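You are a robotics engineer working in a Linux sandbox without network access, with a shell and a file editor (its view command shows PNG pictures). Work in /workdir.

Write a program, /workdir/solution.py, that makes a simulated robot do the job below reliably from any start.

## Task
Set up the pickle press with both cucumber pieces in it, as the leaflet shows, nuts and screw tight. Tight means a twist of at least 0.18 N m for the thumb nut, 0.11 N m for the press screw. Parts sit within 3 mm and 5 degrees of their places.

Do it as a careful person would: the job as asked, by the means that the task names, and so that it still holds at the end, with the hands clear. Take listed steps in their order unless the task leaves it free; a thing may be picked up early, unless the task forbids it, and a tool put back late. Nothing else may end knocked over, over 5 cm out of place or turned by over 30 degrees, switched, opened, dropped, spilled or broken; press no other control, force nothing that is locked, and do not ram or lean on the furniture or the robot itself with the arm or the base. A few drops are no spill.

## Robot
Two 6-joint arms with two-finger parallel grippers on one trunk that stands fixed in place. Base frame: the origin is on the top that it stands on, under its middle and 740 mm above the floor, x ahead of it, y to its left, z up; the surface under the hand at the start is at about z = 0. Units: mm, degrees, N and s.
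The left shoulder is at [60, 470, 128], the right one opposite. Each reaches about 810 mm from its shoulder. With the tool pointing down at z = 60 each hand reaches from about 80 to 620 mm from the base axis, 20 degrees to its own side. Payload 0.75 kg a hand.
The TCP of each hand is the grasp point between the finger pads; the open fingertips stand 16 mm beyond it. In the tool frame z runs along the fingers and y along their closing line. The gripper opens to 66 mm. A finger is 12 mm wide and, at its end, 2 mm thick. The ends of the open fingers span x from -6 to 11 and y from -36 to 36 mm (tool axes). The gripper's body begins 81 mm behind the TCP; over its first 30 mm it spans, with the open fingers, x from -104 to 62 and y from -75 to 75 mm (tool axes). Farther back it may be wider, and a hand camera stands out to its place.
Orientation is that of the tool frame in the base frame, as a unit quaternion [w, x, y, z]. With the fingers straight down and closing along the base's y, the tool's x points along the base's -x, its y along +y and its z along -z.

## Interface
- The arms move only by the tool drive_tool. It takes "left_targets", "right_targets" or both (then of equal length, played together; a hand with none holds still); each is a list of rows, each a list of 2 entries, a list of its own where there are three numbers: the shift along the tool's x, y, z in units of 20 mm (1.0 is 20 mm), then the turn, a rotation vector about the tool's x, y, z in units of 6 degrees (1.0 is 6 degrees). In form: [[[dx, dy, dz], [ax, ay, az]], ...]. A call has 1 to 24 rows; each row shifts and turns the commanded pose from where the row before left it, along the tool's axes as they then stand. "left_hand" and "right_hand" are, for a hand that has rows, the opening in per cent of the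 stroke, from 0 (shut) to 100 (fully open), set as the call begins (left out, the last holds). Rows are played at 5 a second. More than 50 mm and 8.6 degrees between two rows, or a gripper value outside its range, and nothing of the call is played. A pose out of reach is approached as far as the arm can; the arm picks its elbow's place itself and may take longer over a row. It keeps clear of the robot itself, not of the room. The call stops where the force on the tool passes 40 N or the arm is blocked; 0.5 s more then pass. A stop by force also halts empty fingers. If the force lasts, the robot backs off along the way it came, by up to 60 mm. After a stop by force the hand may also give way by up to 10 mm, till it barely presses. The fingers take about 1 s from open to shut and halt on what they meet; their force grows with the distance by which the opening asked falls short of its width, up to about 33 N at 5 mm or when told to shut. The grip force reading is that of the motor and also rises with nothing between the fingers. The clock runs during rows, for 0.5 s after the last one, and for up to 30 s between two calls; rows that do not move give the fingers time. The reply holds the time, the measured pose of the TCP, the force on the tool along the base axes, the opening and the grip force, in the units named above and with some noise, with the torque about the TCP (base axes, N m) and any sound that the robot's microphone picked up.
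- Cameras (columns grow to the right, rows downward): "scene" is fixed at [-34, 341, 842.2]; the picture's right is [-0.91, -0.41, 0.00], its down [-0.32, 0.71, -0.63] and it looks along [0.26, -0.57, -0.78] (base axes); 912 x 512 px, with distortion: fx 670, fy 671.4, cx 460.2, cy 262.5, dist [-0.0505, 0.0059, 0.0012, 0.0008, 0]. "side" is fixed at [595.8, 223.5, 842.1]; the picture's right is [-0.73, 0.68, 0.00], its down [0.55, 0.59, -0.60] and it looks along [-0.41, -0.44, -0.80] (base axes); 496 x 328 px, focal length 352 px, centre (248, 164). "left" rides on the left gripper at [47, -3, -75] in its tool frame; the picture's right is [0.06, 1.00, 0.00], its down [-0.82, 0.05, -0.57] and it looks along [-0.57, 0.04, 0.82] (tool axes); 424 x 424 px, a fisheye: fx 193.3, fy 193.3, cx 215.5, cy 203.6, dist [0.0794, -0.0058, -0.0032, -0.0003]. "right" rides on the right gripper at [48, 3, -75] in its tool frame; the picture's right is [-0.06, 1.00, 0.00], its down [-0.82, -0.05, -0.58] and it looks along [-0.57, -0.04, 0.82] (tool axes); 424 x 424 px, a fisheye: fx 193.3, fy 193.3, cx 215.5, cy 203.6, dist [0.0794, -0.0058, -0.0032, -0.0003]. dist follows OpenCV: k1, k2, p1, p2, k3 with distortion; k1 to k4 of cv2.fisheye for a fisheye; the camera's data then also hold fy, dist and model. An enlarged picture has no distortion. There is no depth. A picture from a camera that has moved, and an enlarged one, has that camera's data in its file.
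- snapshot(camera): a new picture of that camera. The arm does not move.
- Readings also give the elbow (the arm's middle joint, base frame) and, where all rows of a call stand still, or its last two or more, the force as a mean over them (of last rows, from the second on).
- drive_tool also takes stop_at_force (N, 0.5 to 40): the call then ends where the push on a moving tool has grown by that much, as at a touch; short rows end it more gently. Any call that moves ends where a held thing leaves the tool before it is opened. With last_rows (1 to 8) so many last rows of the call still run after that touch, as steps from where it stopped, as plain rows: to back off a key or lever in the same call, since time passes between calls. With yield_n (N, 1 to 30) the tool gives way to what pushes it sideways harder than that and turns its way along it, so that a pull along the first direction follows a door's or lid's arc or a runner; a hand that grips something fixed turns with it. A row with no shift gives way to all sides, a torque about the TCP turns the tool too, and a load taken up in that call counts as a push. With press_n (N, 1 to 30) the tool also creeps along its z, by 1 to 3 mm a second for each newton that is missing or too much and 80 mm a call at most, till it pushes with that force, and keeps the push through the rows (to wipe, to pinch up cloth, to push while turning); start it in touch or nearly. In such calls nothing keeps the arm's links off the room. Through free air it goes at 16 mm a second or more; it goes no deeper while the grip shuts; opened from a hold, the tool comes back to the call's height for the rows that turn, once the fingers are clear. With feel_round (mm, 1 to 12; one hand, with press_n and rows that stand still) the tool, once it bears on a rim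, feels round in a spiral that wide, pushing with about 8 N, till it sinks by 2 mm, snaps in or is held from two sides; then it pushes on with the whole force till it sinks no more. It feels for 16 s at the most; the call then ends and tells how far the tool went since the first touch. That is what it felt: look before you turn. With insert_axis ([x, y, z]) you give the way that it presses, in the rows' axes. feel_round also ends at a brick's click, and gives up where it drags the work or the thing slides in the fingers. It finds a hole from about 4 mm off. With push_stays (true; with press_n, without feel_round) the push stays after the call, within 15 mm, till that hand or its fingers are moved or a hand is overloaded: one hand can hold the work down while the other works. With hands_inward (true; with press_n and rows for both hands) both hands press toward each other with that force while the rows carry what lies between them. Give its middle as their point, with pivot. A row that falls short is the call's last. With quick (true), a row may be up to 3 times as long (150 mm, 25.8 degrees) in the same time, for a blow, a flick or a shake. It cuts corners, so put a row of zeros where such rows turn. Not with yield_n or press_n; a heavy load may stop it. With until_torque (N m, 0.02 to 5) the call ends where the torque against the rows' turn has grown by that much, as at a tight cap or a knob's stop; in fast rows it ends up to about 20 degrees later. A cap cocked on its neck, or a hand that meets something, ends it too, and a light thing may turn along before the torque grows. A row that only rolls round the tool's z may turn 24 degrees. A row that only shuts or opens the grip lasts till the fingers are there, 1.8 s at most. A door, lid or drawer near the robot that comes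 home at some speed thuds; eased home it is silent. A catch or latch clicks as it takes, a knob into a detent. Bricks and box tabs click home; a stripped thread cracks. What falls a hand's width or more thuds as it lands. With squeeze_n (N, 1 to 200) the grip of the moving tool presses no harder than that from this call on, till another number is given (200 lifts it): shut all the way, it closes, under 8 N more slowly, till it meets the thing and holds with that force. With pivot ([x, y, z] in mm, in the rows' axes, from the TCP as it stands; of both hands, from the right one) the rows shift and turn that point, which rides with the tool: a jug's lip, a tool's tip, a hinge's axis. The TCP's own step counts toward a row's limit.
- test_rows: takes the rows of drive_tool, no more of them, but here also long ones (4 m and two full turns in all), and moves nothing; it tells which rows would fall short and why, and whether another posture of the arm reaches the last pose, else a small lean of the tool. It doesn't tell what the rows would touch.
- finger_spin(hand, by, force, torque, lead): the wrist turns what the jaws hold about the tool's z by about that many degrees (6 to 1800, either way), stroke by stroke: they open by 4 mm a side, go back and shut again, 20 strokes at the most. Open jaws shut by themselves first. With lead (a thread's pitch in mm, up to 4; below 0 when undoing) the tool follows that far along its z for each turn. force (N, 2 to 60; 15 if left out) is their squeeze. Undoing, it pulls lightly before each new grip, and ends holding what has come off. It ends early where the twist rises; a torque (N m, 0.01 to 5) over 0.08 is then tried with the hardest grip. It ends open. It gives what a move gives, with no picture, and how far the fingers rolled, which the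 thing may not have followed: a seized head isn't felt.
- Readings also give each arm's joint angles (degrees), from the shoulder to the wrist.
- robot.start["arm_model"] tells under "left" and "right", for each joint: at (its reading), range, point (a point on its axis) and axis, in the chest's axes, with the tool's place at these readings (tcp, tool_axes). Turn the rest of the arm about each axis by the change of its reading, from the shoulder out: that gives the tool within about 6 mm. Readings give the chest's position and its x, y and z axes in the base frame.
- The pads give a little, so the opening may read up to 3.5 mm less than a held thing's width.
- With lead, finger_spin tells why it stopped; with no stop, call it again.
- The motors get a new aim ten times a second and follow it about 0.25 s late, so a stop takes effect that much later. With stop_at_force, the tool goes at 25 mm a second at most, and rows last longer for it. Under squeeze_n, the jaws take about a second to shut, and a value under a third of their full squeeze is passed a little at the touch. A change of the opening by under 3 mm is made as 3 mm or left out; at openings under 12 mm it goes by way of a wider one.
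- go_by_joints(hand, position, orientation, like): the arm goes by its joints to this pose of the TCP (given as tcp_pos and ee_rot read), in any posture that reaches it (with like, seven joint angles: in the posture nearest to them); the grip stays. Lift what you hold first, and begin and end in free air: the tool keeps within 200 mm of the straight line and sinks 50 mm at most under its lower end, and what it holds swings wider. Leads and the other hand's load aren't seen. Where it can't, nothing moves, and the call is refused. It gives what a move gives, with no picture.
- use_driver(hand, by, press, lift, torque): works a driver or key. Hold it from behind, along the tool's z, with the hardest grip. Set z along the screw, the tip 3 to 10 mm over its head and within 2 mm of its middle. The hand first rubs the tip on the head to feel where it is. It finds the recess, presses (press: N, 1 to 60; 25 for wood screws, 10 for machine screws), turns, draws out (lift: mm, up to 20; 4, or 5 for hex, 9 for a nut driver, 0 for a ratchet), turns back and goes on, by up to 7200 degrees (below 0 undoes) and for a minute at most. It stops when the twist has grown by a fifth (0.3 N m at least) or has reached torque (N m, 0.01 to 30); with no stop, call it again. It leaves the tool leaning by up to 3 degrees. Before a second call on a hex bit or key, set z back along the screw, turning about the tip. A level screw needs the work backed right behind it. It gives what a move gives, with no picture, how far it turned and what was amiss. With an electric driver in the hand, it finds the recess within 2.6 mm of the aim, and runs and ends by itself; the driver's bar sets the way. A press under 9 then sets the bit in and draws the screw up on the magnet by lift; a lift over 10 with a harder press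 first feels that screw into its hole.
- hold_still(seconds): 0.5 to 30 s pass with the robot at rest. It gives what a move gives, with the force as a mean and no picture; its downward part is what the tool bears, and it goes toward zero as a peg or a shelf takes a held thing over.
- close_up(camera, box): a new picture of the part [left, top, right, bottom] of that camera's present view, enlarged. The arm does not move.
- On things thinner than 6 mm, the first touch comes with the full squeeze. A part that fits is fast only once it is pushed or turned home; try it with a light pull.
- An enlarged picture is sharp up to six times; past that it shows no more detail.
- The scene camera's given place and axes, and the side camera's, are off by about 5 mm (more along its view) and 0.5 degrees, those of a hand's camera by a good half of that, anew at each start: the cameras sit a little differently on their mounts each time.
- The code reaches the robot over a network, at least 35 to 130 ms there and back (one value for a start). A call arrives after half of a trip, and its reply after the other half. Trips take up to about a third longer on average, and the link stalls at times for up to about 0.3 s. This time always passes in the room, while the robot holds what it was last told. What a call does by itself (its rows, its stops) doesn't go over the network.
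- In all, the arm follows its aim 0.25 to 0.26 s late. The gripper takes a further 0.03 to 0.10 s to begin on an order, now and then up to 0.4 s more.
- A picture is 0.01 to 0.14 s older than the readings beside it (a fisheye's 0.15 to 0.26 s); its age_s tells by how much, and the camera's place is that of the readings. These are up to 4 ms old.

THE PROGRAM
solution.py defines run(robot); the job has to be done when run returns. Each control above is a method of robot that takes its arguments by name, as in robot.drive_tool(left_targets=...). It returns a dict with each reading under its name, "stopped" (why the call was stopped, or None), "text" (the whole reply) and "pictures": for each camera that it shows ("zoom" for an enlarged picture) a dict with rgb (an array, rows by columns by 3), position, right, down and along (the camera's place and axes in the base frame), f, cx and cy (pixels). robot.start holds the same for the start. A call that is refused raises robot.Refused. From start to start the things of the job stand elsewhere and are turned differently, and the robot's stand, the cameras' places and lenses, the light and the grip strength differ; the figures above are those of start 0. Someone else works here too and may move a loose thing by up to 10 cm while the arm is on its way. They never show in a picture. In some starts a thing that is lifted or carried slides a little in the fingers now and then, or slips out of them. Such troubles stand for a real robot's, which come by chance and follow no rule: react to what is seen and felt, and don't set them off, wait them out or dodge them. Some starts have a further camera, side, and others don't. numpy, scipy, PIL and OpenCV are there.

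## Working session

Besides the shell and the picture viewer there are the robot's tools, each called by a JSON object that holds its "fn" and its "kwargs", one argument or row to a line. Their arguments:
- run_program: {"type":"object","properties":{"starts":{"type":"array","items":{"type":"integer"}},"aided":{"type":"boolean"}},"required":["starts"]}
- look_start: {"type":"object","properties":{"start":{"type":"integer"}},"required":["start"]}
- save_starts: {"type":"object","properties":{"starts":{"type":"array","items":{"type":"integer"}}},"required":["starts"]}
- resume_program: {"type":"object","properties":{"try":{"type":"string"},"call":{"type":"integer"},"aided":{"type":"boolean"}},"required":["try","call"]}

Start 0 reads:
time: 0.0
left_tcp_pos: [290.1, 11.7, 218.6]
left_ee_rot: [-0.003, 0.001, 1.0, 0.005]
left_force: [0.7, 0.2, 0.8]
left_ft_torque: [0.08, -0.01, 0.0]
left_gripper_width: 65.9
left_finger_force: 0.1
left_joint angles: [63.3, 37.1, 0.0, 36.1, 0.1, 107.5, 63.2]
left_elbow: [162.0, 266.0, 332.2]
right_tcp_pos: [303.2, -374.6, 267.7]
right_ee_rot: [-0.004, -0.001, 1.0, -0.002]
right_force: [0.5, 0.1, 0.2]
right_ft_torque: [0.06, 0.01, 0.03]
right_gripper_width: 65.9
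right_finger_force: 0.1
right_joint angles: [21.5, -17.8, 0.0, 101.0, -0.1, 97.3, 21.3]
right_elbow: [26.8, -483.2, 432.0]
chest position: [-0.1, 0.0, 127.8]
chest axes: [[1.0, 0.0, 0.0], [0.0, 1.0, 0.0], [0.0, 0.0, 1.0]]
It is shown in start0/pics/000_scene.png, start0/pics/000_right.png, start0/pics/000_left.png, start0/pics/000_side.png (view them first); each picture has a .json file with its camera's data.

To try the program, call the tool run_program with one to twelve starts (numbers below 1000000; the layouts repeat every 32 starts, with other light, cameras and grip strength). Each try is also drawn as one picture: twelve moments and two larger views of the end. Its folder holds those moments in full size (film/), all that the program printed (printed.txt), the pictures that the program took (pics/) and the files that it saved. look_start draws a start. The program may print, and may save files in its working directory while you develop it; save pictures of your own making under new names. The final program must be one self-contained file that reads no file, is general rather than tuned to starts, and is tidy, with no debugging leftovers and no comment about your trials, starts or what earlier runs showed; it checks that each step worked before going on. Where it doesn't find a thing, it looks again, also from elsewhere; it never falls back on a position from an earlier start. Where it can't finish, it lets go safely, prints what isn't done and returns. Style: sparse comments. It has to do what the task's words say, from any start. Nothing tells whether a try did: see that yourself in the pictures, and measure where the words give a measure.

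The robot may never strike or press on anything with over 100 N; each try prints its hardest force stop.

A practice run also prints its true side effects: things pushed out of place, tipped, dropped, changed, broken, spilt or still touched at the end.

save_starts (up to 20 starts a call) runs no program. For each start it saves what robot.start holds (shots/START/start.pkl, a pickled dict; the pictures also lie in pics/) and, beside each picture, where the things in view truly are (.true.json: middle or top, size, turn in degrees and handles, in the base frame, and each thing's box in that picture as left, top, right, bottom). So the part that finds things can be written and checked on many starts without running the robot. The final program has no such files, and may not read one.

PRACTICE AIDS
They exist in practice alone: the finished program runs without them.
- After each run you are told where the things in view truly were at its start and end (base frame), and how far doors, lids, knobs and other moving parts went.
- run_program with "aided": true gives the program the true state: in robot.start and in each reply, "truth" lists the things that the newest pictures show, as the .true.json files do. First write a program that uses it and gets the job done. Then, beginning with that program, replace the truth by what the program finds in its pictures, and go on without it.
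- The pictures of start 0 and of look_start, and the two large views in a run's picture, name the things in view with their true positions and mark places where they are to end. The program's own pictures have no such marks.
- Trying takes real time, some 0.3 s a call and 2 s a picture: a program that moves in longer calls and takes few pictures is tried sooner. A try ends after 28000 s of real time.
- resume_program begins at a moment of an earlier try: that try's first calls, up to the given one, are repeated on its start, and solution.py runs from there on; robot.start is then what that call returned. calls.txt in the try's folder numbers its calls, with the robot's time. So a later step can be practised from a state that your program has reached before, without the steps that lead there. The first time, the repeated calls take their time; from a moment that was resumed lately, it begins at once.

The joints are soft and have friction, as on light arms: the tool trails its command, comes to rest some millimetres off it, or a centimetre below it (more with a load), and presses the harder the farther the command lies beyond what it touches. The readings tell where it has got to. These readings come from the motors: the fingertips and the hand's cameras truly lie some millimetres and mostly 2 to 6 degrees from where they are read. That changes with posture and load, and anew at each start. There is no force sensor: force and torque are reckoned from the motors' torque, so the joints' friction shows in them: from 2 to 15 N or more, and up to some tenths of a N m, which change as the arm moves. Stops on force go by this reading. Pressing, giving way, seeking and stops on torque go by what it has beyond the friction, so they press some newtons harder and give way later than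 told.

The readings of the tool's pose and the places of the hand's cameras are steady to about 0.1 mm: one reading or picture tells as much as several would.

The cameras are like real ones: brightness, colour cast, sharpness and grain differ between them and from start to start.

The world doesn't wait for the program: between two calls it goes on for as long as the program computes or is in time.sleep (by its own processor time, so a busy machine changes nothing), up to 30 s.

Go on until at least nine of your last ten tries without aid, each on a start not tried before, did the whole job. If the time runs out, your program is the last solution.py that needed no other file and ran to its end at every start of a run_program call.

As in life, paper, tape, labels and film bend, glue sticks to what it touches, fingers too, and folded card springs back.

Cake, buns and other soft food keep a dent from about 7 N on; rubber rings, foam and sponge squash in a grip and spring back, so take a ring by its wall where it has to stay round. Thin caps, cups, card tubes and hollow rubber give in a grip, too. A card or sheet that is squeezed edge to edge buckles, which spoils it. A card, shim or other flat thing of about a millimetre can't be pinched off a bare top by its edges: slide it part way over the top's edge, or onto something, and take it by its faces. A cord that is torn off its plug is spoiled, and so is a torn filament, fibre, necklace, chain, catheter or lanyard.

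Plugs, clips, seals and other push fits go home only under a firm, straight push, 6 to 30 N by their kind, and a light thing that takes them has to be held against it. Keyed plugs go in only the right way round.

```bash
cd /workdir; ls -laR . | head -100; nproc; free -g; python3 -c "import cv2, numpy, scipy; print(cv2.__version__, numpy.__version__, scipy.__version__)"
```

```text
.:
total 16
drwxr-xr-x  4 agent agent 4096 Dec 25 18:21 .
drwxr-xr-x 22 root  root  4096 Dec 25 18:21 ..
drwxr-xr-x  2 agent agent 4096 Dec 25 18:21 pics
drwxr-xr-x  3 agent agent 4096 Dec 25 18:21 start0

./pics:
total 8
drwxr-xr-x 2 agent agent 4096 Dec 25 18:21 .
drwxr-xr-x 4 agent agent 4096 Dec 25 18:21 ..

./start0:
total 12
drwxr-xr-x 3 agent agent 4096 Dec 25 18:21 .
drwxr-xr-x 4 agent agent 4096 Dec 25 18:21 ..
drwxr-xr-x 2 agent agent 4096 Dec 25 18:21 pics

./start0/pics:
total 1364
drwxr-xr-x 2 agent agent   4096 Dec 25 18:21 .
drwxr-xr-x 3 agent agent   4096 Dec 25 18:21 ..
-rw-r--r-- 1 agent agent    270 Jan  1  1970 000_left.json
-rw-r--r-- 1 agent agent 245646 Jan  1  1970 000_left.png
-rw-r--r-- 1 agent agent    276 Jan  1  1970 000_right.json
-rw-r--r-- 1 agent agent 241453 Jan  1  1970 000_right.png
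-rw-r--r-- 1 agent agent    274 Jan  1  1970 000_scene.json
-rw-r--r-- 1 agent agent 584538 Jan  1  1970 000_scene.png
-rw-r--r-- 1 agent agent    194 Jan  1  1970 000_side.json
-rw-r--r-- 1 agent agent 296638 Jan  1  1970 000_side.png
2
               total        used        free      shared  buff/cache   available
Mem:               3           0           3           0           0           3
Swap:              0           0           0
4.12.0 2.3.5 1.16.1
```

View /workdir/start0/pics/000_scene.png

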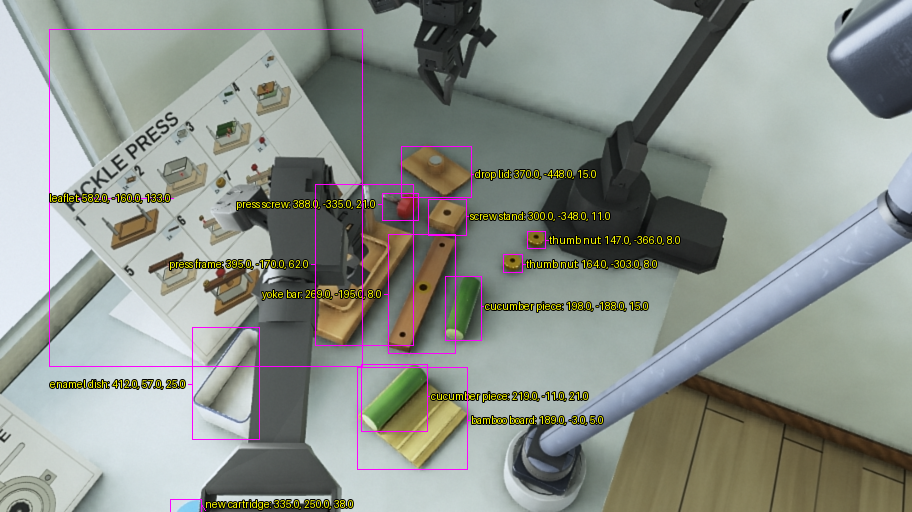

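View /workdir/start0/pics/000_right.png

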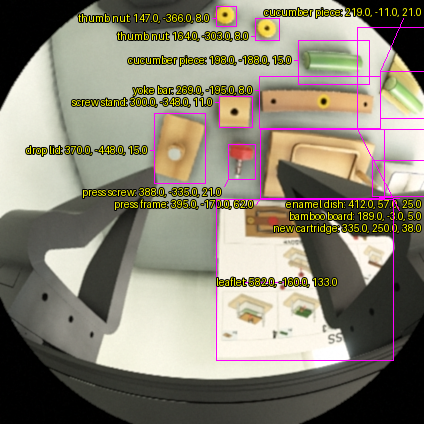

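View /workdir/start0/pics/000_left.png

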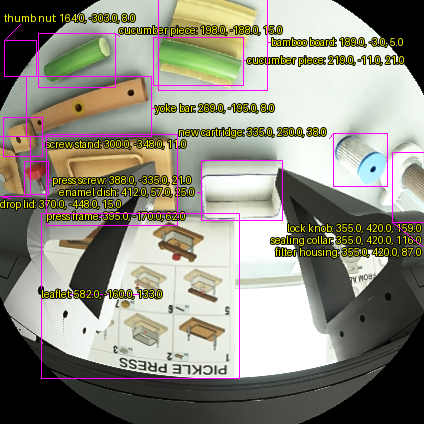

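View /workdir/start0/pics/000_side.png

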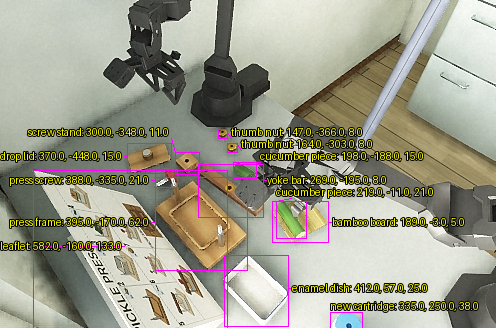

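{"fn": "save_starts", "kwargs": {
  "starts": [0,1,2,3,4,5,6,7,8,9,10,11,12,13,14,15]
}}

```text
shots/0: start.pkl, pics/000_scene.true.json, pics/000_right.true.json, pics/000_left.true.json, pics/000_side.true.json
shots/1: start.pkl, pics/000_scene.true.json, pics/000_right.true.json, pics/000_left.true.json, pics/000_side.true.json
shots/2: start.pkl, pics/000_scene.true.json, pics/000_right.true.json, pics/000_left.true.json, pics/000_side.true.json
shots/3: start.pkl, pics/000_scene.true.json, pics/000_right.true.json, pics/000_left.true.json, pics/000_side.true.json
shots/4: start.pkl, pics/000_scene.true.json, pics/000_right.true.json, pics/000_left.true.json, pics/000_side.true.json
shots/5: start.pkl, pics/000_scene.true.json, pics/000_right.true.json, pics/000_left.true.json, pics/000_side.true.json
shots/6: start.pkl, pics/000_scene.true.json, pics/000_right.true.json, pics/000_left.true.json, pics/000_side.true.json
shots/7: start.pkl, pics/000_scene.true.json, pics/000_right.true.json, pics/000_left.true.json, pics/000_side.true.json
shots/8: start.pkl, pics/000_scene.true.json, pics/000_right.true.json, pics/000_left.true.json, pics/000_side.true.json
shots/9: start.pkl, pics/000_scene.true.json, pics/000_right.true.json, pics/000_left.true.json, pics/000_side.true.json
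shots/10: start.pkl, pics/000_scene.true.json, pics/000_right.true.json, pics/000_left.true.json, pics/000_side.true.json
shots/11: start.pkl, pics/000_scene.true.json, pics/000_right.true.json, pics/000_left.true.json, pics/000_side.true.json
shots/12: start.pkl, pics/000_scene.true.json, pics/000_right.true.json, pics/000_left.true.json, pics/000_side.true.json
shots/13: start.pkl, pics/000_scene.true.json, pics/000_right.true.json, pics/000_left.true.json, pics/000_side.true.json
shots/14: start.pkl, pics/000_scene.true.json, pics/000_right.true.json, pics/000_left.true.json, pics/000_side.true.json
shots/15: start.pkl, pics/000_scene.true.json, pics/000_right.true.json, pics/000_left.true.json, pics/000_side.true.json
```

```bash
cd /workdir; cat start0/pics/*.json; ls -R shots | head -40
```

```text
{"position": [241.9, 7.8, 293.8], "right": [-0.0581, 0.9982, 0.0123], "down": [0.8205, 0.0408, 0.5702], "along": [0.5686, 0.0431, -0.8215], "f": 193.3, "cx": 215.5, "cy": 203.6, "fy": 193.3, "dist": [0.0794, -0.0058, -0.0032, -0.0003], "model": "fisheye", "age_s": 0.23}{"position": [256.8, -371.3, 343.2], "right": [0.0582, 0.9983, -0.0037], "down": [0.8208, -0.0457, 0.5694], "along": [0.5682, -0.0362, -0.8221], "f": 193.3, "cx": 215.5, "cy": 203.6, "fy": 193.3, "dist": [0.0794, -0.0058, -0.0032, -0.0003], "model": "fisheye", "age_s": 0.245}{"position": [-34.0, 341.0, 842.2], "right": [-0.9128, -0.4085, 0.0], "down": [-0.3174, 0.7093, -0.6294], "along": [0.2571, -0.5745, -0.7771], "f": 670.0, "cx": 460.2, "cy": 262.5, "fy": 671.4, "dist": [-0.0505, 0.0059, 0.0012, 0.0008, 0], "model": "radial", "age_s": 0.107}{"position": [595.8, 223.5, 842.1], "right": [-0.7309, 0.6825, 0.0], "down": [0.5472, 0.5861, -0.5975], "along": [-0.4078, -0.4368, -0.8018], "f": 351.7, "cx": 248.0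, "cy": 164.0, "age_s": 0.12}shots:
0
1
10
11
12
13
14
15
2
3
4
5
6
7
8
9

shots/0:
pics
start.pkl

shots/0/pics:
000_left.json
000_left.png
000_left.true.json
000_right.json
000_right.png
000_right.true.json
000_scene.json
000_scene.png
000_scene.true.json
000_side.json
000_side.png
000_side.true.json

shots/1:
pics
start.pkl
```

{"fn": "save_starts", "kwargs": {
  "starts": [16,17,18,19,20,21]
}}

```text
shots/16: start.pkl, pics/000_scene.true.json, pics/000_right.true.json, pics/000_left.true.json, pics/000_side.true.json
shots/17: start.pkl, pics/000_scene.true.json, pics/000_right.true.json, pics/000_left.true.json, pics/000_side.true.json
shots/18: start.pkl, pics/000_scene.true.json, pics/000_right.true.json, pics/000_left.true.json, pics/000_side.true.json
shots/19: start.pkl, pics/000_scene.true.json, pics/000_right.true.json, pics/000_left.true.json, pics/000_side.true.json
shots/20: start.pkl, pics/000_scene.true.json, pics/000_right.true.json, pics/000_left.true.json, pics/000_side.true.json
shots/21: start.pkl, pics/000_scene.true.json, pics/000_right.true.json, pics/000_left.true.json, pics/000_side.true.json
```

```bash
cd /workdir; cat shots/0/pics/000_scene.true.json; echo; python3 -c "
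import pickle
d=pickle.load(open('shots/0/start.pkl','rb'))
for k,v in d.items():
    if k=='pictures':
        for c,p in v.items(): print(c,{a:(b if a!='rgb' else b.shape) for a,b in p.items()})
    else: print(k,v)
"
```

```text
{"time_s": 0.0, "things": [{"name": "enamel dish", "centre": [412.0, 57.0, 25.0], "size": [130.0, 85.0, 50.0], "yaw": 92.0, "tilt": 0, "foot_top_z": [0.0, 50.0], "box": [192, 327, 259, 439]}, {"name": "cucumber piece", "centre": [198.0, -188.0, 15.0], "size": [100.0, 30.0, 30.0], "yaw": -81.0, "tilt": 0, "foot_top_z": [0.0, 30.0], "box": [445, 276, 481, 340]}, {"name": "cucumber piece", "centre": [219.0, -11.0, 21.0], "size": [100.0, 30.0, 30.0], "yaw": -105.0, "tilt": 0, "foot_top_z": [6.0, 36.0], "box": [361, 364, 427, 431]}, {"name": "drop lid", "centre": [370.0, -448.0, 15.0], "size": [118.0, 73.0, 30.0], "yaw": 161.0, "tilt": 0, "foot_top_z": [0.0, 30.0], "box": [401, 146, 471, 197]}, {"name": "yoke bar", "centre": [269.0, -195.0, 8.0], "size": [216.0, 34.0, 16.0], "yaw": -83.0, "tilt": 0, "foot_top_z": [0.0, 16.0], "box": [388, 234, 455, 353]}, {"name": "thumb nut", "centre": [164.0, -303.0, 8.0], "size": [28.0, 27.0, 16.0], "yaw": -12.0, "tilt": 0, "foot_top_z": [0.0, 16.0], "box": [503, 254, 522, 272]}, {"name": "thumb nut", "centre": [147.0, -366.0, 8.0], "size": [28.0, 27.0, 16.0], "yaw": 79.0, "tilt": 0, "foot_top_z": [0.0, 16.0], "box": [527, 231, 545, 248]}, {"name": "press screw", "centre": [388.0, -335.0, 21.0], "size": [42.0, 42.0, 60.0], "yaw": -5.0, "tilt": 90, "foot_top_z": [0.0, 42.0], "box": [382, 193, 418, 220]}, {"name": "bamboo board", "centre": [189.0, -3.0, 5.0], "size": [100.0, 112.0, 9.0], "yaw": -105.0, "tilt": 0, "foot_top_z": [0.0, 9.0], "box": [357, 367, 467, 469]}, {"name": "screw stand", "centre": [300.0, -348.0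, 11.0], "size": [48.0, 48.0, 22.0], "yaw": -90.0, "tilt": 0, "foot_top_z": [0.0, 22.0], "box": [428, 199, 466, 235]}, {"name": "press frame", "centre": [395.0, -170.0, 62.0], "size": [224.0, 130.0, 124.0], "yaw": -90.0, "tilt": 0, "foot_top_z": [0.0, 124.0], "box": [315, 184, 413, 345]}, {"name": "new cartridge", "centre": [335.0, 250.0, 38.0], "size": [54.0, 54.0, 75.0], "yaw": 90.0, "tilt": 0, "foot_top_z": [0.0, 75.0], "box": [170, 499, 201, 532]}, {"name": "leaflet", "centre": [582.0, -160.0, 133.0], "size": [420.0, 193.0, 265.0], "yaw": -92.0, "tilt": 0, "foot_top_z": [0.0, 265.0], "box": [49, 29, 362, 366]}, {"name": "lock knob", "centre": [355.0, 420.0, 159.0], "size": [34.0, 32.0, 18.0], "yaw": -90.0, "tilt": 0, "foot_top_z": [150.0, 168.0]}, {"name": "sealing collar", "centre": [355.0, 420.0, 116.0], "size": [38.0, 36.0, 18.0], "yaw": -90.0, "tilt": 0, "foot_top_z": [107.0, 125.0]}, {"name": "filter housing", "centre": [355.0, 420.0, 87.0], "size": [78.0, 78.0, 126.0], "yaw": 90.0, "tilt": 0, "foot_top_z": [24.0, 150.0]}]}
stopped None
text time: 0.0
left_tcp_pos: [290.1, 11.7, 218.6]
left_ee_rot: [-0.003, 0.001, 1.0, 0.005]
left_force: [0.7, 0.2, 0.8]
left_ft_torque: [0.08, -0.01, 0.0]
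left_gripper_width: 65.9
left_finger_force: 0.1
left_joint angles: [63.3, 37.1, 0.0, 36.1, 0.1, 107.5, 63.2]
left_elbow: [162.0, 266.0, 332.2]
right_tcp_pos: [303.2, -374.6, 267.7]
right_ee_rot: [-0.004, -0.001, 1.0, -0.002]
right_force: [0.5, 0.1, 0.2]
right_ft_torque: [0.06, 0.01, 0.03]
right_gripper_width: 65.9
right_finger_force: 0.1
right_joint angles: [21.5, -17.8, 0.0, 101.0, -0.1, 97.3, 21.3]
right_elbow: [26.8, -483.2, 432.0]
chest position: [-0.1, 0.0, 127.8]
chest axes: [[1.0, 0.0, 0.0], [0.0, 1.0, 0.0], [0.0, 0.0, 1.0]]
time 0.0
left_tcp_pos [290.1, 11.7, 218.6]
left_ee_rot [-0.003, 0.001, 1.0, 0.005]
left_force [0.7, 0.2, 0.8]
left_ft_torque [0.08, -0.01, 0.0]
left_gripper_width 65.9
left_finger_force 0.1
left_joint angles [63.3, 37.1, 0.0, 36.1, 0.1, 107.5, 63.2]
left_elbow [162.0, 266.0, 332.2]
right_tcp_pos [303.2, -374.6, 267.7]
right_ee_rot [-0.004, -0.001, 1.0, -0.002]
right_force [0.5, 0.1, 0.2]
right_ft_torque [0.06, 0.01, 0.03]
right_gripper_width 65.9
right_finger_force 0.1
right_joint angles [21.5, -17.8, 0.0, 101.0, -0.1, 97.3, 21.3]
right_elbow [26.8, -483.2, 432.0]
chest position [-0.1, 0.0, 127.8]
chest axes [[1.0, 0.0, 0.0], [0.0, 1.0, 0.0], [0.0, 0.0, 1.0]]
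scene {'position': array([-34. , 341. , 842.2]), 'right': array([-0.9128, -0.4085,  0.    ]), 'down': array([-0.3174,  0.7093, -0.6294]), 'along': array([ 0.2571, -0.5745, -0.7771]), 'f': 670.0, 'cx': 460.2, 'cy': 262.5, 'fy': 671.4, 'dist': array([-0.0505,  0.0059,  0.0012,  0.0008,  0.    ]), 'model': 'radial', 'age_s': 0.107, 'rgb': (512, 912, 3)}
right {'position': array([ 256.8, -371.3,  343.2]), 'right': array([ 0.0582,  0.9983, -0.0037]), 'down': array([ 0.8208, -0.0457,  0.5694]), 'along': array([ 0.5682, -0.0362, -0.8221]), 'f': 193.3, 'cx': 215.5, 'cy': 203.6, 'fy': 193.3, 'dist': array([ 0.0794, -0.0058, -0.0032, -0.0003]), 'model': 'fisheye', 'age_s': 0.245, 'rgb': (424, 424, 3)}
left {'position': array([241.9,   7.8, 293.8]), 'right': array([-0.0581,  0.9982,  0.0123]), 'down': array([0.8205, 0.0408, 0.5702]), 'along': array([ 0.5686,  0.0431, -0.8215]), 'f': 193.3, 'cx': 215.5, 'cy': 203.6, 'fy': 193.3, 'dist': array([ 0.0794, -0.0058, -0.0032, -0.0003]), 'model': 'fisheye', 'age_s': 0.23, 'rgb': (424, 424, 3)}
side {'position': array([595.8, 223.5, 842.1]), 'right': array([-0.7309,  0.6825,  0.    ]), 'down': array([ 0.5472,  0.5861, -0.5975]), 'along': array([-0.4078, -0.4368, -0.8018]), 'f': 351.7, 'cx': 248.0, 'cy': 164.0, 'age_s': 0.12, 'rgb': (328, 496, 3)}
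arm_model {'left': {'at': [63.34, 37.05, 0.0, 36.15, 0.06, 107.54, 63.23], 'range': [[-175.0, 175.0], [-104.0, 70.0], [0.0, 0.0], [2.0, 178.0], [-175.0, 175.0], [-105.0, 126.0], [-175.0, 175.0]], 'point': [[60.0, 470.0, -48.0], [60.0, 470.0, 0.0], [60.0, 470.0, 0.0], [162.4, 266.0, 203.6], [248.3, 94.9, 261.4], [291.3, 9.3, 290.3], [290.6, 10.5, 185.6]], 'axis': [[0.0, 0.0, -1.0], [0.8937, 0.4487, 0.0], [0.0, 0.0, 0.0], [0.8937, 0.4487, 0.0], [-0.4295, 0.8556, -0.289], [0.8938, 0.4484, -0.0011], [0.0068, -0.0111, 0.9999]], 'slides': [False, False, False, False, False, False, False], 'tcp': [290.0, 11.5, 90.6], 'tool_axes': [[-1.0, 0.0015, 0.006], [0.0016, 0.9999, 0.0111], [-0.006, 0.0111, -0.9999]]}, 'right': {'at': [21.49, -17.82, 0.0, 101.02, -0.07, 97.27, 21.35], 'range': [[-175.0, 175.0], [-104.0, 70.0], [0.0, 0.0], [2.0, 178.0], [-175.0, 175.0], [-105.0, 126.0], [-175.0, 175.0]], 'point': [[60.0, -470.0, -48.0], [60.0, -470.0, 0.0], [60.0, -470.0, 0.0], [27.3, -482.9, 303.9], [212.1, -410.1, 327.6], [304.5, -373.7, 339.4], [303.8, -374.2, 234.7]], 'axis': [[0.0, 0.0, 1.0], [-0.3663, 0.9305, 0.0], [0.0, 0.0, 0.0], [-0.3663, 0.9305, 0.0], [0.9239, 0.3637, 0.1184], [-0.3662, 0.9305, -0.0012], [-0.0072, -0.0041, -1.0]], 'slides': [False, False, False, False, False, False, False], 'tcp': [303.1, -374.6, 139.7], 'tool_axes': [[-1.0, -0.0015, 0.0064], [-0.0015, 1.0, -0.0041], [-0.0064, -0.0041, -1.0]]}}
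```

{"fn": "save_starts", "kwargs": {
  "starts": [22,23,24,25,26,27,28,29,30,31]
}}

```text
shots/22: start.pkl, pics/000_scene.true.json, pics/000_right.true.json, pics/000_left.true.json, pics/000_side.true.json
shots/23: start.pkl, pics/000_scene.true.json, pics/000_right.true.json, pics/000_left.true.json, pics/000_side.true.json
shots/24: start.pkl, pics/000_scene.true.json, pics/000_right.true.json, pics/000_left.true.json, pics/000_side.true.json
shots/25: start.pkl, pics/000_scene.true.json, pics/000_right.true.json, pics/000_left.true.json, pics/000_side.true.json
shots/26: start.pkl, pics/000_scene.true.json, pics/000_right.true.json, pics/000_left.true.json, pics/000_side.true.json
shots/27: start.pkl, pics/000_scene.true.json, pics/000_right.true.json, pics/000_left.true.json, pics/000_side.true.json
shots/28: start.pkl, pics/000_scene.true.json, pics/000_right.true.json, pics/000_left.true.json, pics/000_side.true.json
shots/29: start.pkl, pics/000_scene.true.json, pics/000_right.true.json, pics/000_left.true.json, pics/000_side.true.json
shots/30: start.pkl, pics/000_scene.true.json, pics/000_right.true.json, pics/000_left.true.json, pics/000_side.true.json
shots/31: start.pkl, pics/000_scene.true.json, pics/000_right.true.json, pics/000_left.true.json, pics/000_side.true.json
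```

```bash
cd /workdir; cat > /tmp/m.py <<'E'
import cv2, numpy as np
ims=[cv2.imread(f'shots/{i}/pics/000_scene.png') for i in range(1,7)]
print([i.shape for i in ims])
ims=[cv2.resize(i,(912,512)) for i in ims]
cv2.imwrite('/tmp/a.png',np.vstack([np.hstack(ims[k:k+2]) for k in (0,2,4)]))
E
python3 /tmp/m.py
```

```text
[(512, 912, 3), (512, 912, 3), (512, 912, 3), (512, 912, 3), (512, 912, 3), (512, 912, 3)]
```

View /tmp/a.png

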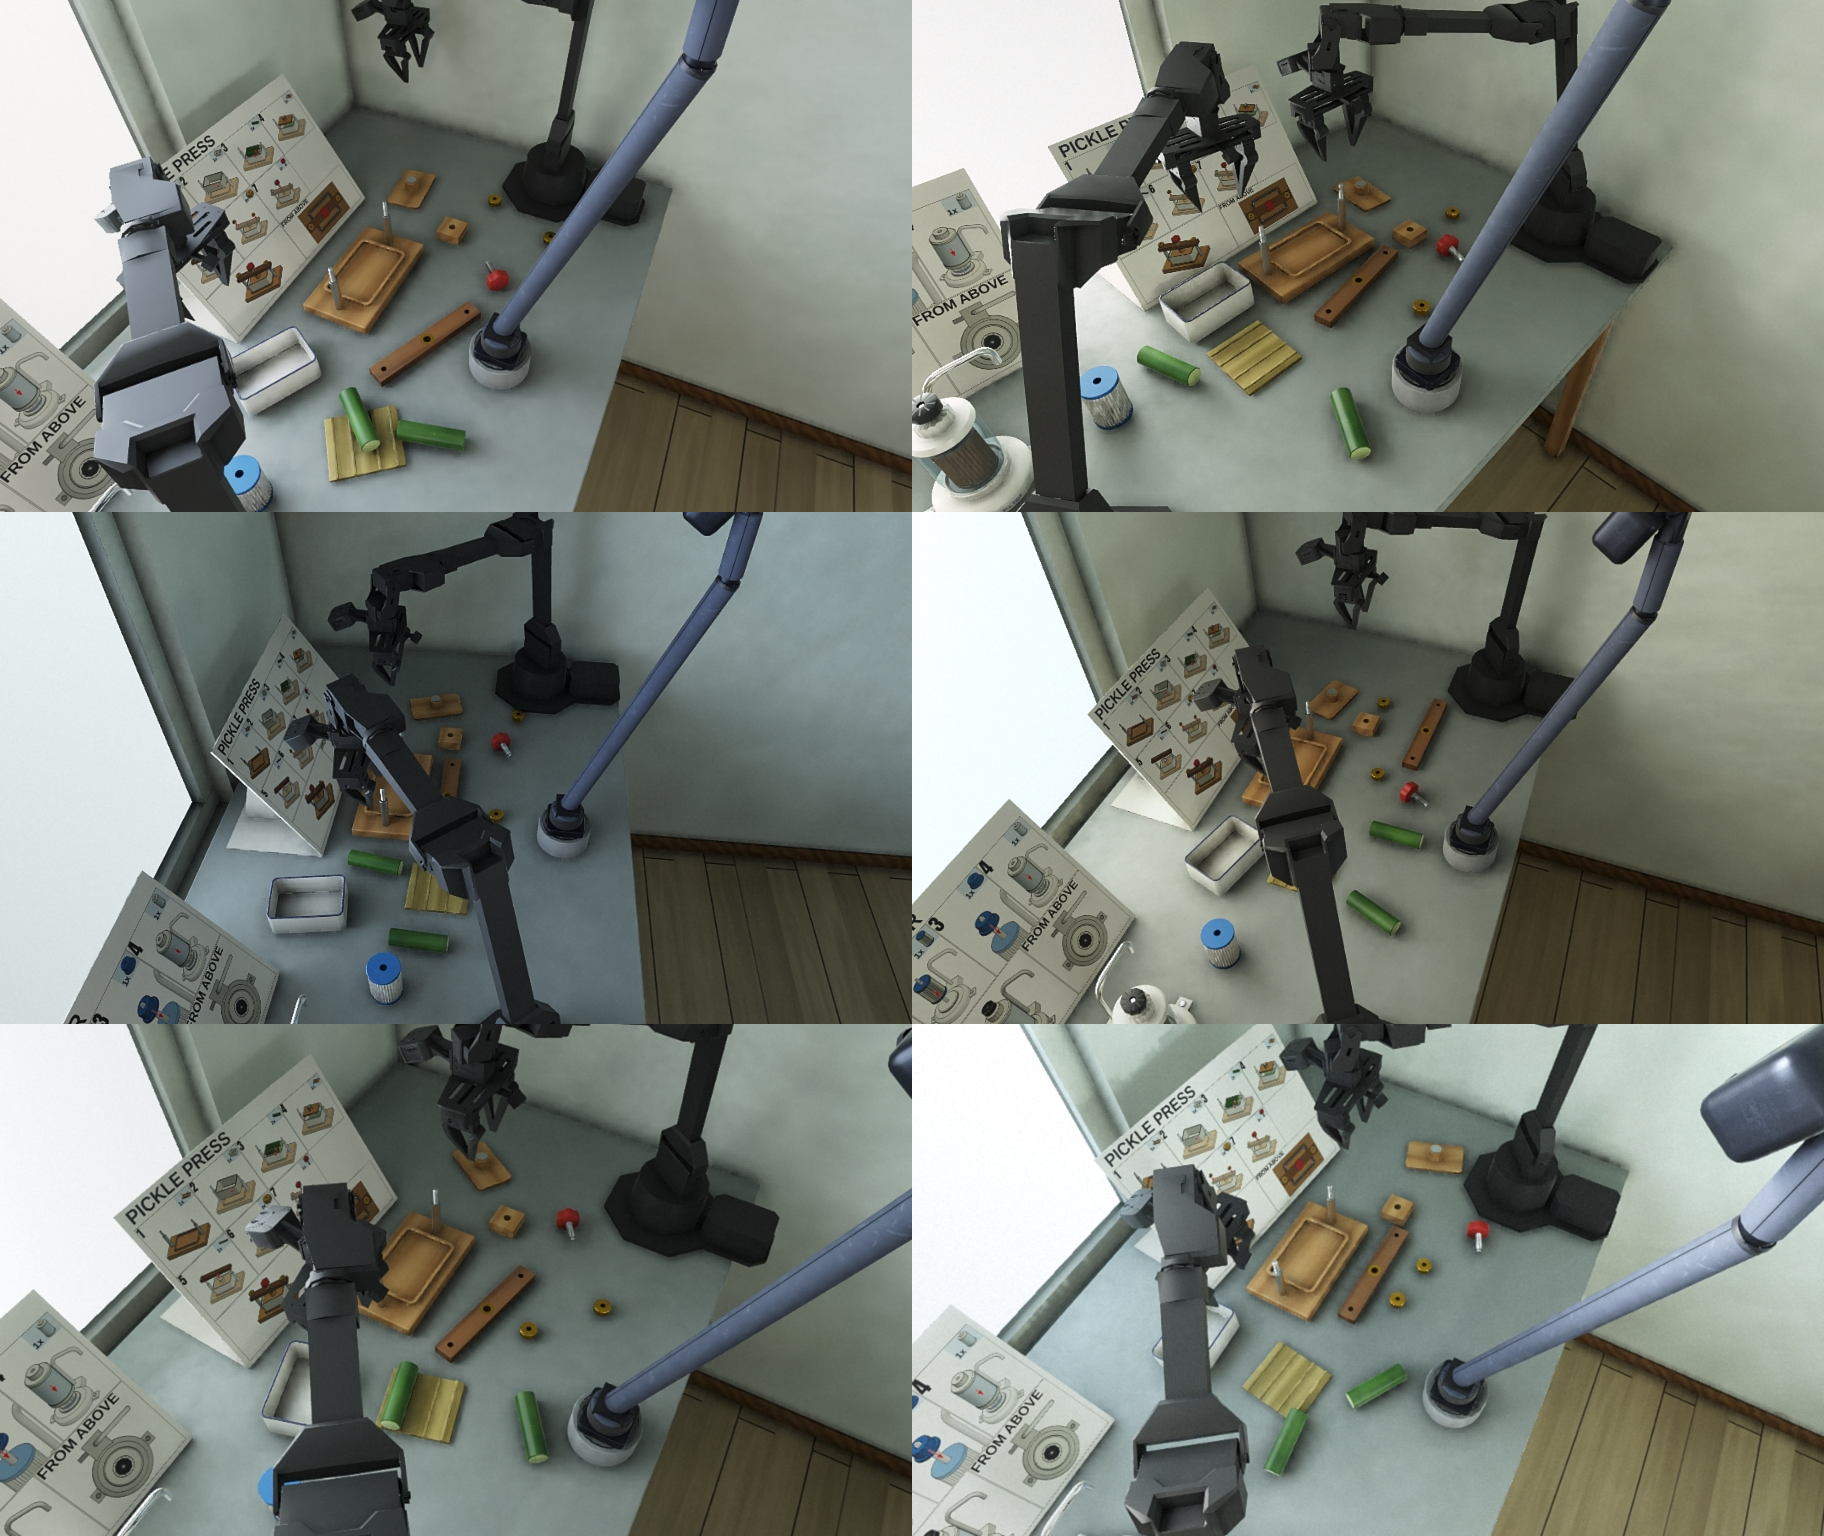

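```bash
cd /workdir; cat > /tmp/m.py <<'E'
import json,glob,pickle,collections, numpy as np
T=collections.defaultdict(list)
for i in range(32):
    th={}
    for f in glob.glob(f'shots/{i}/pics/*.true.json'):
        for t in json.load(open(f))['things']:
            th[(t['name'],tuple(t['centre']))]=t
    for (n,c),t in th.items(): T[n].append((i,c,t['yaw'],t['tilt'],t['size'],t['foot_top_z']))
    d=pickle.load(open(f'shots/{i}/start.pkl','rb'))
    print(i,list(d['pictures']),d['pictures']['scene']['position'],round(d['pictures']['scene']['f']),d['left_tcp_pos'],d['right_tcp_pos'],d['chest position'], d['arm_model']['left']['point'][1], d['arm_model']['right']['point'][1])
for n,l in T.items():
    print(n)
    if n in('enamel dish','cucumber piece','drop lid','yoke bar','thumb nut','press screw','press frame','screw stand'):
        print('  '+'; '.join(f"{i}:{int(c[0])},{int(c[1])},{int(c[2])} y{int(y)}"+(f" t{t}" if t else '') for i,c,y,t,s,z in l))
        print(set(tuple(x[4]) for x in l))
    else:
        a=np.array([x[1] for x in l]); print(len(l),a.min(0),a.max(0),l[0][4], min(x[2] for x in l),max(x[2] for x in l))
E
python3 /tmp/m.py
```

```text
0 ['scene', 'right', 'left', 'side'] [-34.  341.  842.2] 670 [290.1, 11.7, 218.6] [303.2, -374.6, 267.7] [-0.1, 0.0, 127.8] [60.0, 470.0, 0.0] [60.0, -470.0, 0.0]
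1 ['scene', 'right', 'left', 'side'] [-161.5  515.9  815.5] 578 [366.2, 201.6, 220.0] [396.0, -469.6, 216.8] [-0.1, 0.0, 128.0] [60.0, 470.0, 0.0] [60.0, -470.0, 0.0]
2 ['scene', 'right', 'left', 'side'] [-308.8  420.2  675.8] 566 [344.7, 82.9, 218.5] [325.7, -139.7, 220.0] [0.0, -0.1, 128.1] [60.0, 470.0, 0.0] [60.0, -470.0, 0.0]
3 ['scene', 'right', 'left', 'side'] [ 110.4  832.2 1030.9] 670 [340.8, 96.4, 219.1] [358.1, -216.4, 220.2] [-0.0, -0.2, 127.9] [60.0, 470.0, 0.0] [60.0, -470.0, 0.0]
4 ['scene', 'right', 'left', 'side'] [ -83.7  764.  1044.3] 670 [345.6, 77.6, 217.9] [324.6, -264.6, 287.6] [0.1, -0.0, 128.0] [60.0, 470.0, 0.0] [60.0, -470.0, 0.0]
5 ['scene', 'right', 'left', 'side'] [ -7.1 462.9 900.7] 670 [333.2, 120.4, 219.0] [303.6, -183.2, 295.2] [0.1, 0.0, 128.0] [60.0, 470.0, 0.0] [60.0, -470.0, 0.0]
6 ['scene', 'right', 'left', 'side'] [-23.3 342.3 901.4] 569 [346.7, 72.9, 217.7] [324.6, -264.0, 221.1] [-0.2, -0.0, 128.0] [60.0, 470.0, 0.0] [60.0, -470.0, 0.0]
7 ['scene', 'right', 'left', 'side'] [-240.4  868.2 1401.3] 670 [334.7, 115.4, 219.7] [302.4, -184.4, 277.1] [0.1, -0.2, 128.0] [60.0, 470.0, 0.0] [60.0, -470.0, 0.0]
8 ['scene', 'right', 'left', 'side'] [-192.8  354.4  910.9] 652 [344.4, 83.8, 218.3] [304.4, -181.9, 242.5] [-0.0, 0.1, 128.0] [60.0, 470.0, 0.0] [60.0, -470.0, 0.0]
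9 ['scene', 'right', 'left', 'side'] [-169.7  366.6  879.2] 592 [349.3, 57.0, 217.6] [319.0, -270.9, 279.1] [-0.1, 0.1, 128.1] [60.0, 470.0, 0.0] [60.0, -470.0, 0.0]
10 ['scene', 'right', 'left', 'side'] [-355.9  865.8  766.5] 670 [331.8, 125.0, 218.9] [316.5, -160.1, 256.2] [-0.0, 0.1, 128.0] [60.0, 470.0, 0.0] [60.0, -470.0, 0.0]
11 ['scene', 'right', 'left', 'side'] [-130.   624.9  937.6] 606 [396.7, 469.5, 286.7] [339.5, -474.0, 291.5] [0.1, -0.0, 128.0] [60.0, 470.0, 0.0] [60.0, -470.0, 0.0]
12 ['scene', 'right', 'left', 'side'] [-298.5  633.6 1102.7] 670 [348.5, 62.8, 218.8] [356.5, -219.3, 220.7] [0.0, -0.2, 128.0] [60.0, 470.0, 0.0] [60.0, -470.0, 0.0]
13 ['scene', 'right', 'left', 'side'] [-102.3  355.2  888.3] 573 [321.9, 148.2, 218.9] [313.7, -164.6, 287.1] [-0.1, 0.0, 127.9] [60.0, 470.0, 0.0] [60.0, -470.0, 0.0]
14 ['scene', 'right', 'left', 'side'] [-100.3  593.3 1189.5] 670 [335.9, 113.9, 241.5] [316.3, -158.6, 268.8] [0.1, 0.1, 128.0] [60.0, 470.0, 0.0] [60.0, -470.0, 0.0]
15 ['scene', 'right', 'left', 'side'] [-240.6  418.1  780.6] 666 [333.7, 119.1, 219.2] [370.6, -194.9, 219.9] [-0.2, -0.1, 128.2] [60.0, 470.0, 0.0] [60.0, -470.0, 0.0]
16 ['scene', 'right', 'left', 'side'] [-125.3  665.1 1210.6] 670 [276.7, 87.4, 273.2] [303.2, -183.4, 252.3] [-0.1, -0.1, 128.0] [60.0, 470.0, 0.0] [60.0, -470.0, 0.0]
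17 ['scene', 'right', 'left', 'side'] [-838.1 1485.7 1372.5] 670 [335.9, 111.1, 219.3] [326.1, -137.8, 271.3] [-0.1, 0.1, 128.2] [60.0, 470.0, 0.0] [60.0, -470.0, 0.0]
18 ['scene', 'right', 'left', 'side'] [-562.8  999.2 1093.6] 670 [330.0, 129.2, 219.4] [329.4, -130.5, 219.5] [0.1, -0.1, 127.9] [60.0, 470.0, 0.0] [60.0, -470.0, 0.0]
19 ['scene', 'right', 'left', 'side'] [-60.7 824.5 956.3] 670 [335.6, 113.9, 219.3] [369.8, -196.0, 220.2] [0.1, -0.1, 128.1] [60.0, 470.0, 0.0] [60.0, -470.0, 0.0]
20 ['scene', 'right', 'left', 'side'] [-319.7  445.1  806.2] 621 [324.2, 141.9, 219.8] [334.3, -116.9, 219.0] [-0.1, -0.0, 128.1] [60.0, 470.0, 0.0] [60.0, -470.0, 0.0]
21 ['scene', 'right', 'left', 'side'] [-230.6  511.1  680.2] 535 [345.0, 80.9, 219.0] [335.6, -250.7, 276.6] [-0.1, 0.2, 127.9] [60.0, 470.0, 0.0] [60.0, -470.0, 0.0]
22 ['scene', 'right', 'left', 'side'] [-183.4  459.9 1172.1] 670 [289.0, 21.8, 218.7] [284.3, -306.4, 331.9] [0.1, -0.1, 128.0] [60.0, 470.0, 0.0] [60.0, -470.0, 0.0]
23 ['scene', 'right', 'left', 'side'] [-93.8 -14.4 647.7] 443 [334.2, 118.7, 219.0] [333.5, -119.3, 219.4] [0.1, 0.0, 127.9] [60.0, 470.0, 0.0] [60.0, -470.0, 0.0]
24 ['scene', 'right', 'left', 'side'] [ 77.  401.4 896.2] 621 [352.4, 40.2, 218.2] [290.2, -203.0, 311.3] [0.1, -0.0, 128.1] [60.0, 470.0, 0.0] [60.0, -470.0, 0.0]
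25 ['scene', 'right', 'left', 'side'] [-357.8 1074.9 1175.2] 670 [350.4, 55.1, 218.0] [279.2, -218.4, 309.5] [-0.1, -0.1, 128.1] [60.0, 470.0, 0.0] [60.0, -470.0, 0.0]
26 ['scene', 'right', 'left', 'side'] [-310.5  487.6 1132.3] 670 [289.6, 22.7, 262.0] [393.7, -383.6, 276.1] [-0.1, 0.2, 128.0] [60.0, 470.0, 0.0] [60.0, -470.0, 0.0]
27 ['scene', 'right', 'left', 'side'] [-175.8  483.1  778.4] 668 [337.2, 108.1, 219.3] [278.1, -220.2, 314.0] [-0.1, 0.1, 127.7] [60.0, 470.0, 0.0] [60.0, -470.0, 0.0]
28 ['scene', 'right', 'left', 'side'] [-149.1  470.   872.7] 610 [349.4, 230.7, 220.2] [338.0, -107.1, 218.9] [0.1, -0.0, 128.0] [60.0, 470.0, 0.0] [60.0, -470.0, 0.0]
29 ['scene', 'right', 'left', 'side'] [-264.7  412.  1162.1] 670 [289.9, -2.5, 218.0] [317.1, -273.1, 279.0] [-0.0, -0.1, 128.0] [60.0, 470.0, 0.0] [60.0, -470.0, 0.0]
30 ['scene', 'right', 'left', 'side'] [-188.8  429.9  785.7] 551 [344.5, 83.0, 219.4] [304.1, -181.7, 285.3] [0.0, 0.1, 128.1] [60.0, 470.0, 0.0] [60.0, -470.0, 0.0]
31 ['scene', 'right', 'left', 'side'] [-326.   478.6 1166.8] 670 [290.6, -5.1, 217.9] [345.3, -342.9, 308.6] [0.1, 0.1, 128.1] [60.0, 470.0, 0.0] [60.0, -470.0, 0.0]
enamel dish
  0:412,57,25 y92; 1:323,177,25 y-119; 2:359,136,25 y-88; 3:447,219,25 y10; 4:419,180,25 y-105; 5:409,156,25 y107; 6:426,114,25 y-89; 7:374,112,25 y168; 8:368,158,25 y-91; 9:368,42,25 y5; 10:415,208,25 y-62; 11:425,82,25 y32; 12:480,190,25 y110; 13:367,150,25 y-87; 14:389,214,25 y67; 15:389,186,25 y-94; 16:371,94,25 y-100; 17:366,168,25 y-104; 18:418,191,25 y-99; 19:425,180,25 y-28; 20:437,248,25 y-13; 21:352,137,25 y-89; 22:416,164,25 y85; 23:471,177,25 y-86; 24:470,185,25 y2; 25:354,156,25 y80; 26:425,135,25 y-141; 27:356,135,25 y78; 28:371,115,25 y-1; 29:425,71,25 y172; 30:423,137,25 y-84; 31:444,149,25 y-85
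{(130.0, 85.0, 50.0)}
cucumber piece
  0:198,-188,15 y-81; 0:219,-11,21 y-105; 1:42,169,18 y-164 t4; 1:152,192,22 y-39 t9; 2:26,130,15 y152; 2:293,252,15 y-162; 3:245,263,15 y-2; 3:350,109,15 y171; 4:124,195,15 y-19; 4:140,22,15 y1; 5:94,45,15 y126 t5; 5:284,95,21 y-75; 6:201,192,19 y96 t5; 6:119,44,15 y-121; 7:84,113,15 y-48; 7:393,231,15 y29; 8:146,-24,15 y-86; 8:120,158,21 y94; 9:183,-177,15 y-28; 9:175,8,21 y-82; 10:19,128,15 y-78; 10:268,143,21 y-80 t7; 11:182,195,15 y-25 t60; 11:170,-117,15 y-89; 12:333,109,21 y-83 t1; 12:149,36,15 y49; 13:110,96,15 y110; 13:248,257,15 y126; 14:122,-57,15 y-87; 14:197,142,21 y-101; 15:107,119,15 y-88; 15:317,166,15 y-78 t135; 16:150,34,15 y-177; 16:87,261,15 y-174 t27; 17:145,-5,15 y-60; 17:102,187,15 y-115; 18:105,-57,15 y-82; 18:281,178,21 y-104; 19:145,-124,15 y110; 19:105,152,21 y119 t9; 20:187,299,15 y11 t82; 20:119,61,15 y-92; 21:74,211,15 y-80; 21:256,180,21 y88 t22; 22:144,121,15 y-66; 22:243,-49,15 y-50; 23:176,-42,15 y143; 23:406,170,15 y-80 t135; 24:154,39,15 y114; 24:443,51,15 y-28; 25:108,209,15 y-46; 25:223,80,21 y-87; 26:196,208,15 y148; 26:171,-54,21 y-114 t23; 27:193,54,21 y92 t22; 27:139,109,15 y75; 28:94,202,15 y37; 28:321,231,15 y151; 29:277,60,21 y87; 29:149,128,15 y-14; 30:157,26,15 y-131; 30:120,166,15 y-14; 31:264,93,21 y-91; 31:219,-137,15 y112
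{(100.0, 30.0, 30.0)}
drop lid
  0:370,-448,15 y161; 1:340,-340,15 y-84; 2:425,-290,15 y-7; 3:298,-360,15 y17; 4:406,-306,15 y77; 5:411,-412,15 y-34; 6:244,-466,15 y-161; 7:365,-265,15 y78; 8:428,-347,15 y-34; 9:396,-464,15 y-34; 10:370,-283,15 y102; 11:413,-368,15 y155; 12:423,-467,15 y155; 13:374,-315,15 y179; 14:120,-284,15 y98; 15:365,-263,15 y-87; 16:380,-459,15 y46; 17:465,-397,15 y146; 18:411,-386,15 y-121; 19:385,-280,15 y96; 20:422,-342,15 y-3; 21:317,-396,15 y78; 22:282,-460,15 y91; 23:479,-443,15 y155; 24:433,-372,15 y123; 25:374,-272,15 y-65; 26:178,-331,15 y5; 27:417,-415,15 y131; 28:39,-233,15 y-7; 29:441,-316,15 y-71; 30:516,-350,15 y-101; 31:154,-318,15 y-79
{(118.0, 73.0, 30.0)}
yoke bar
  0:269,-195,8 y-83; 1:126,14,8 y65; 2:222,-81,8 y-78; 3:235,-72,8 y-90; 4:169,-270,8 y-91; 5:243,-107,8 y-102; 6:224,-151,8 y-90; 7:231,-49,8 y-90; 8:97,-253,8 y75; 9:178,172,8 y-1; 10:134,-39,8 y98; 11:137,-241,8 y-163; 12:270,-140,8 y-101; 13:153,-124,8 y141; 14:382,-320,8 y89; 15:245,-52,8 y-90; 16:241,-134,8 y-87; 17:50,-222,8 y-175; 18:282,-23,8 y-94; 19:229,-59,8 y-99; 20:277,-32,8 y-82; 21:135,-47,8 y87; 22:246,-317,8 y180; 23:272,-141,8 y-88; 24:272,-104,8 y-91; 25:140,-90,8 y55; 26:282,-125,8 y94; 27:202,-126,8 y-87; 28:117,-29,8 y-97; 29:221,-89,8 y-91; 30:168,-110,8 y-162; 31:97,-35,8 y-89
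{(216.0, 34.0, 16.0)}
thumb nut
  0:164,-303,8 y-12; 0:147,-366,8 y79; 1:158,-370,8 y-143; 1:13,-309,8 y-44; 2:103,-110,8 y-40; 2:233,-362,8 y-5; 3:133,-34,8 y127; 3:103,-342,8 y59; 4:287,-329,8 y16; 4:226,-117,8 y-148; 5:168,-105,8 y65; 5:80,-204,8 y-10; 6:161,-117,8 y104; 6:149,-205,8 y44; 7:240,-388,8 y120; 7:358,-385,8 y117; 8:329,-390,8 y-5; 8:204,-138,8 y122; 9:231,-278,8 y147; 9:122,-315,8 y-8; 10:223,-184,8 y-98; 10:277,-338,8 y71; 11:203,-351,8 y-143; 11:480,-472,8 y-111; 12:190,-467,8 y66; 12:187,-326,8 y-158; 13:219,-304,8 y84; 13:337,-224,8 y-135; 14:327,-243,8 y162; 14:221,44,8 y-33; 15:168,-66,8 y-74; 15:99,-282,8 y149; 16:278,-452,8 y-131; 16:149,-90,8 y-112; 17:218,-2,8 y-7; 17:159,-99,8 y132; 18:242,-184,8 y24; 18:274,-354,8 y-163; 19:132,-331,8 y-131; 19:259,-361,8 y80; 20:198,-341,8 y-154; 20:151,-250,8 y76; 21:94,-290,8 y-1; 21:231,-405,8 y73; 22:447,-326,8 y-62; 22:190,-244,8 y-156; 23:129,-353,8 y-141; 23:147,-116,8 y163; 24:143,-237,8 y-111; 24:218,-379,8 y-35; 25:100,-242,8 y68; 25:349,-390,8 y30; 26:171,-187,8 y167; 26:371,-364,8 y142; 27:105,-328,8 y104; 27:133,-222,8 y110; 28:456,-357,8 y-65; 28:187,-110,8 y108; 29:185,-306,8 y-162; 29:245,-486,8 y-89; 30:265,-496,8 y-72; 30:273,-392,8 y52; 31:315,-408,8 y-14; 31:382,-525,8 y115
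{(28.0, 27.0, 16.0)}
press screw
  0:388,-335,21 y-5 t90; 1:79,-168,21 y-45 t90; 2:147,-254,21 y162 t90; 3:128,-222,21 y118 t90; 4:129,-75,21 y155 t90; 5:193,-330,21 y123 t90; 6:82,-301,21 y115 t90; 7:135,-154,21 y85 t90; 8:228,-25,21 y-110 t90; 9:239,-438,21 y15 t90; 10:128,-345,21 y-29 t90; 11:272,-124,21 y42 t90; 12:158,-88,21 y14 t90; 13:251,-441,21 y138 t90; 14:276,-354,21 y114 t90; 15:339,-407,21 y142 t90; 16:354,-332,21 y-13 t90; 17:281,-278,21 y67 t90; 18:177,-244,21 y-92 t90; 19:228,-273,16 y178 t68; 20:148,-46,21 y166 t90; 21:111,-203,21 y172 t90; 22:403,-243,21 y73 t90; 23:387,-306,21 y171 t90; 24:146,-113,21 y-1 t90; 25:168,-323,21 y-66 t90; 26:389,-482,21 y105 t90; 27:120,-3,21 y-19 t90; 28:355,-264,21 y-41 t90; 29:365,-452,21 y-79 t90; 30:390,-410,21 y-74 t90; 31:433,-416,21 y-39 t90
{(42.0, 42.0, 60.0)}
bamboo board
31 [124. -14.   5.] [331. 215.   5.] [100.0, 112.0, 9.0] -114.0 -52.0
screw stand
  0:300,-348,11 y-90; 1:200,-248,11 y-90; 2:250,-248,11 y-90; 3:250,-248,11 y-90; 4:300,-248,11 y-90; 5:300,-298,11 y-90; 6:250,-298,11 y-90; 7:250,-248,11 y-90; 8:250,-248,11 y-90; 9:250,-348,11 y-90; 10:250,-248,11 y-90; 11:300,-348,11 y-90; 12:300,-298,11 y-90; 13:250,-248,11 y-90; 14:250,-248,11 y-90; 15:250,-248,11 y-90; 16:250,-298,11 y-90; 17:257,-318,11 y-86; 18:300,-248,11 y-90; 19:288,-245,11 y-63; 20:300,-248,11 y-90; 21:250,-248,11 y-90; 22:300,-248,11 y-90; 23:300,-298,11 y-90; 24:300,-298,11 y-90; 25:250,-248,11 y-90; 26:300,-298,11 y-90; 27:250,-298,11 y-90; 28:250,-248,11 y-90; 29:300,-298,11 y-90; 30:300,-298,11 y-90; 31:300,-298,11 y-90
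{(48.0, 48.0, 22.0)}
press frame
  0:395,-170,62 y-90; 1:295,-70,62 y-90; 2:345,-70,62 y-90; 3:345,-70,62 y-90; 4:395,-70,62 y-90; 5:395,-120,62 y-90; 6:345,-120,62 y-90; 7:345,-70,62 y-90; 8:345,-70,62 y-90; 9:345,-170,62 y-90; 10:345,-70,62 y-90; 11:395,-170,62 y-90; 12:395,-120,62 y-90; 13:345,-70,62 y-90; 14:345,-70,62 y-90; 15:345,-70,62 y-90; 16:345,-120,62 y-90; 17:345,-120,62 y-90; 18:395,-70,62 y-90; 19:345,-70,62 y-90; 20:395,-70,62 y-90; 21:345,-70,62 y-90; 22:395,-70,62 y-90; 23:395,-120,62 y-90; 24:395,-120,62 y-90; 25:345,-70,62 y-90; 26:395,-120,62 y-90; 27:345,-120,62 y-90; 28:345,-70,62 y-90; 29:395,-120,62 y-90; 30:395,-120,62 y-90; 31:395,-120,62 y-90
{(224.0, 130.0, 124.0)}
new cartridge
32 [235. 250.  38.] [335. 350.  38.] [54.0, 54.0, 75.0] 90.0 90.0
leaflet
32 [ 517. -192.  133.] [614. 450. 133.] [420.0, 193.0, 265.0] -95.0 -84.0
lock knob
26 [255. 420. 159.] [355. 520. 159.] [34.0, 32.0, 18.0] -117.0 -90.0
sealing collar
18 [305. 420. 116.] [355. 520. 116.] [38.0, 36.0, 18.0] -90.0 -90.0
filter housing
23 [256. 420.  87.] [355. 521.  87.] [78.0, 78.0, 126.0] 90.0 107.0
stained cartridge
7 [255. 420.  70.] [355. 520.  70.] [54.0, 54.0, 75.0] 90.0 90.0
steel tray
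1 [335. 610.  14.] [335. 610.  14.] [130.0, 130.0, 28.0] -90.0 -90.0
```

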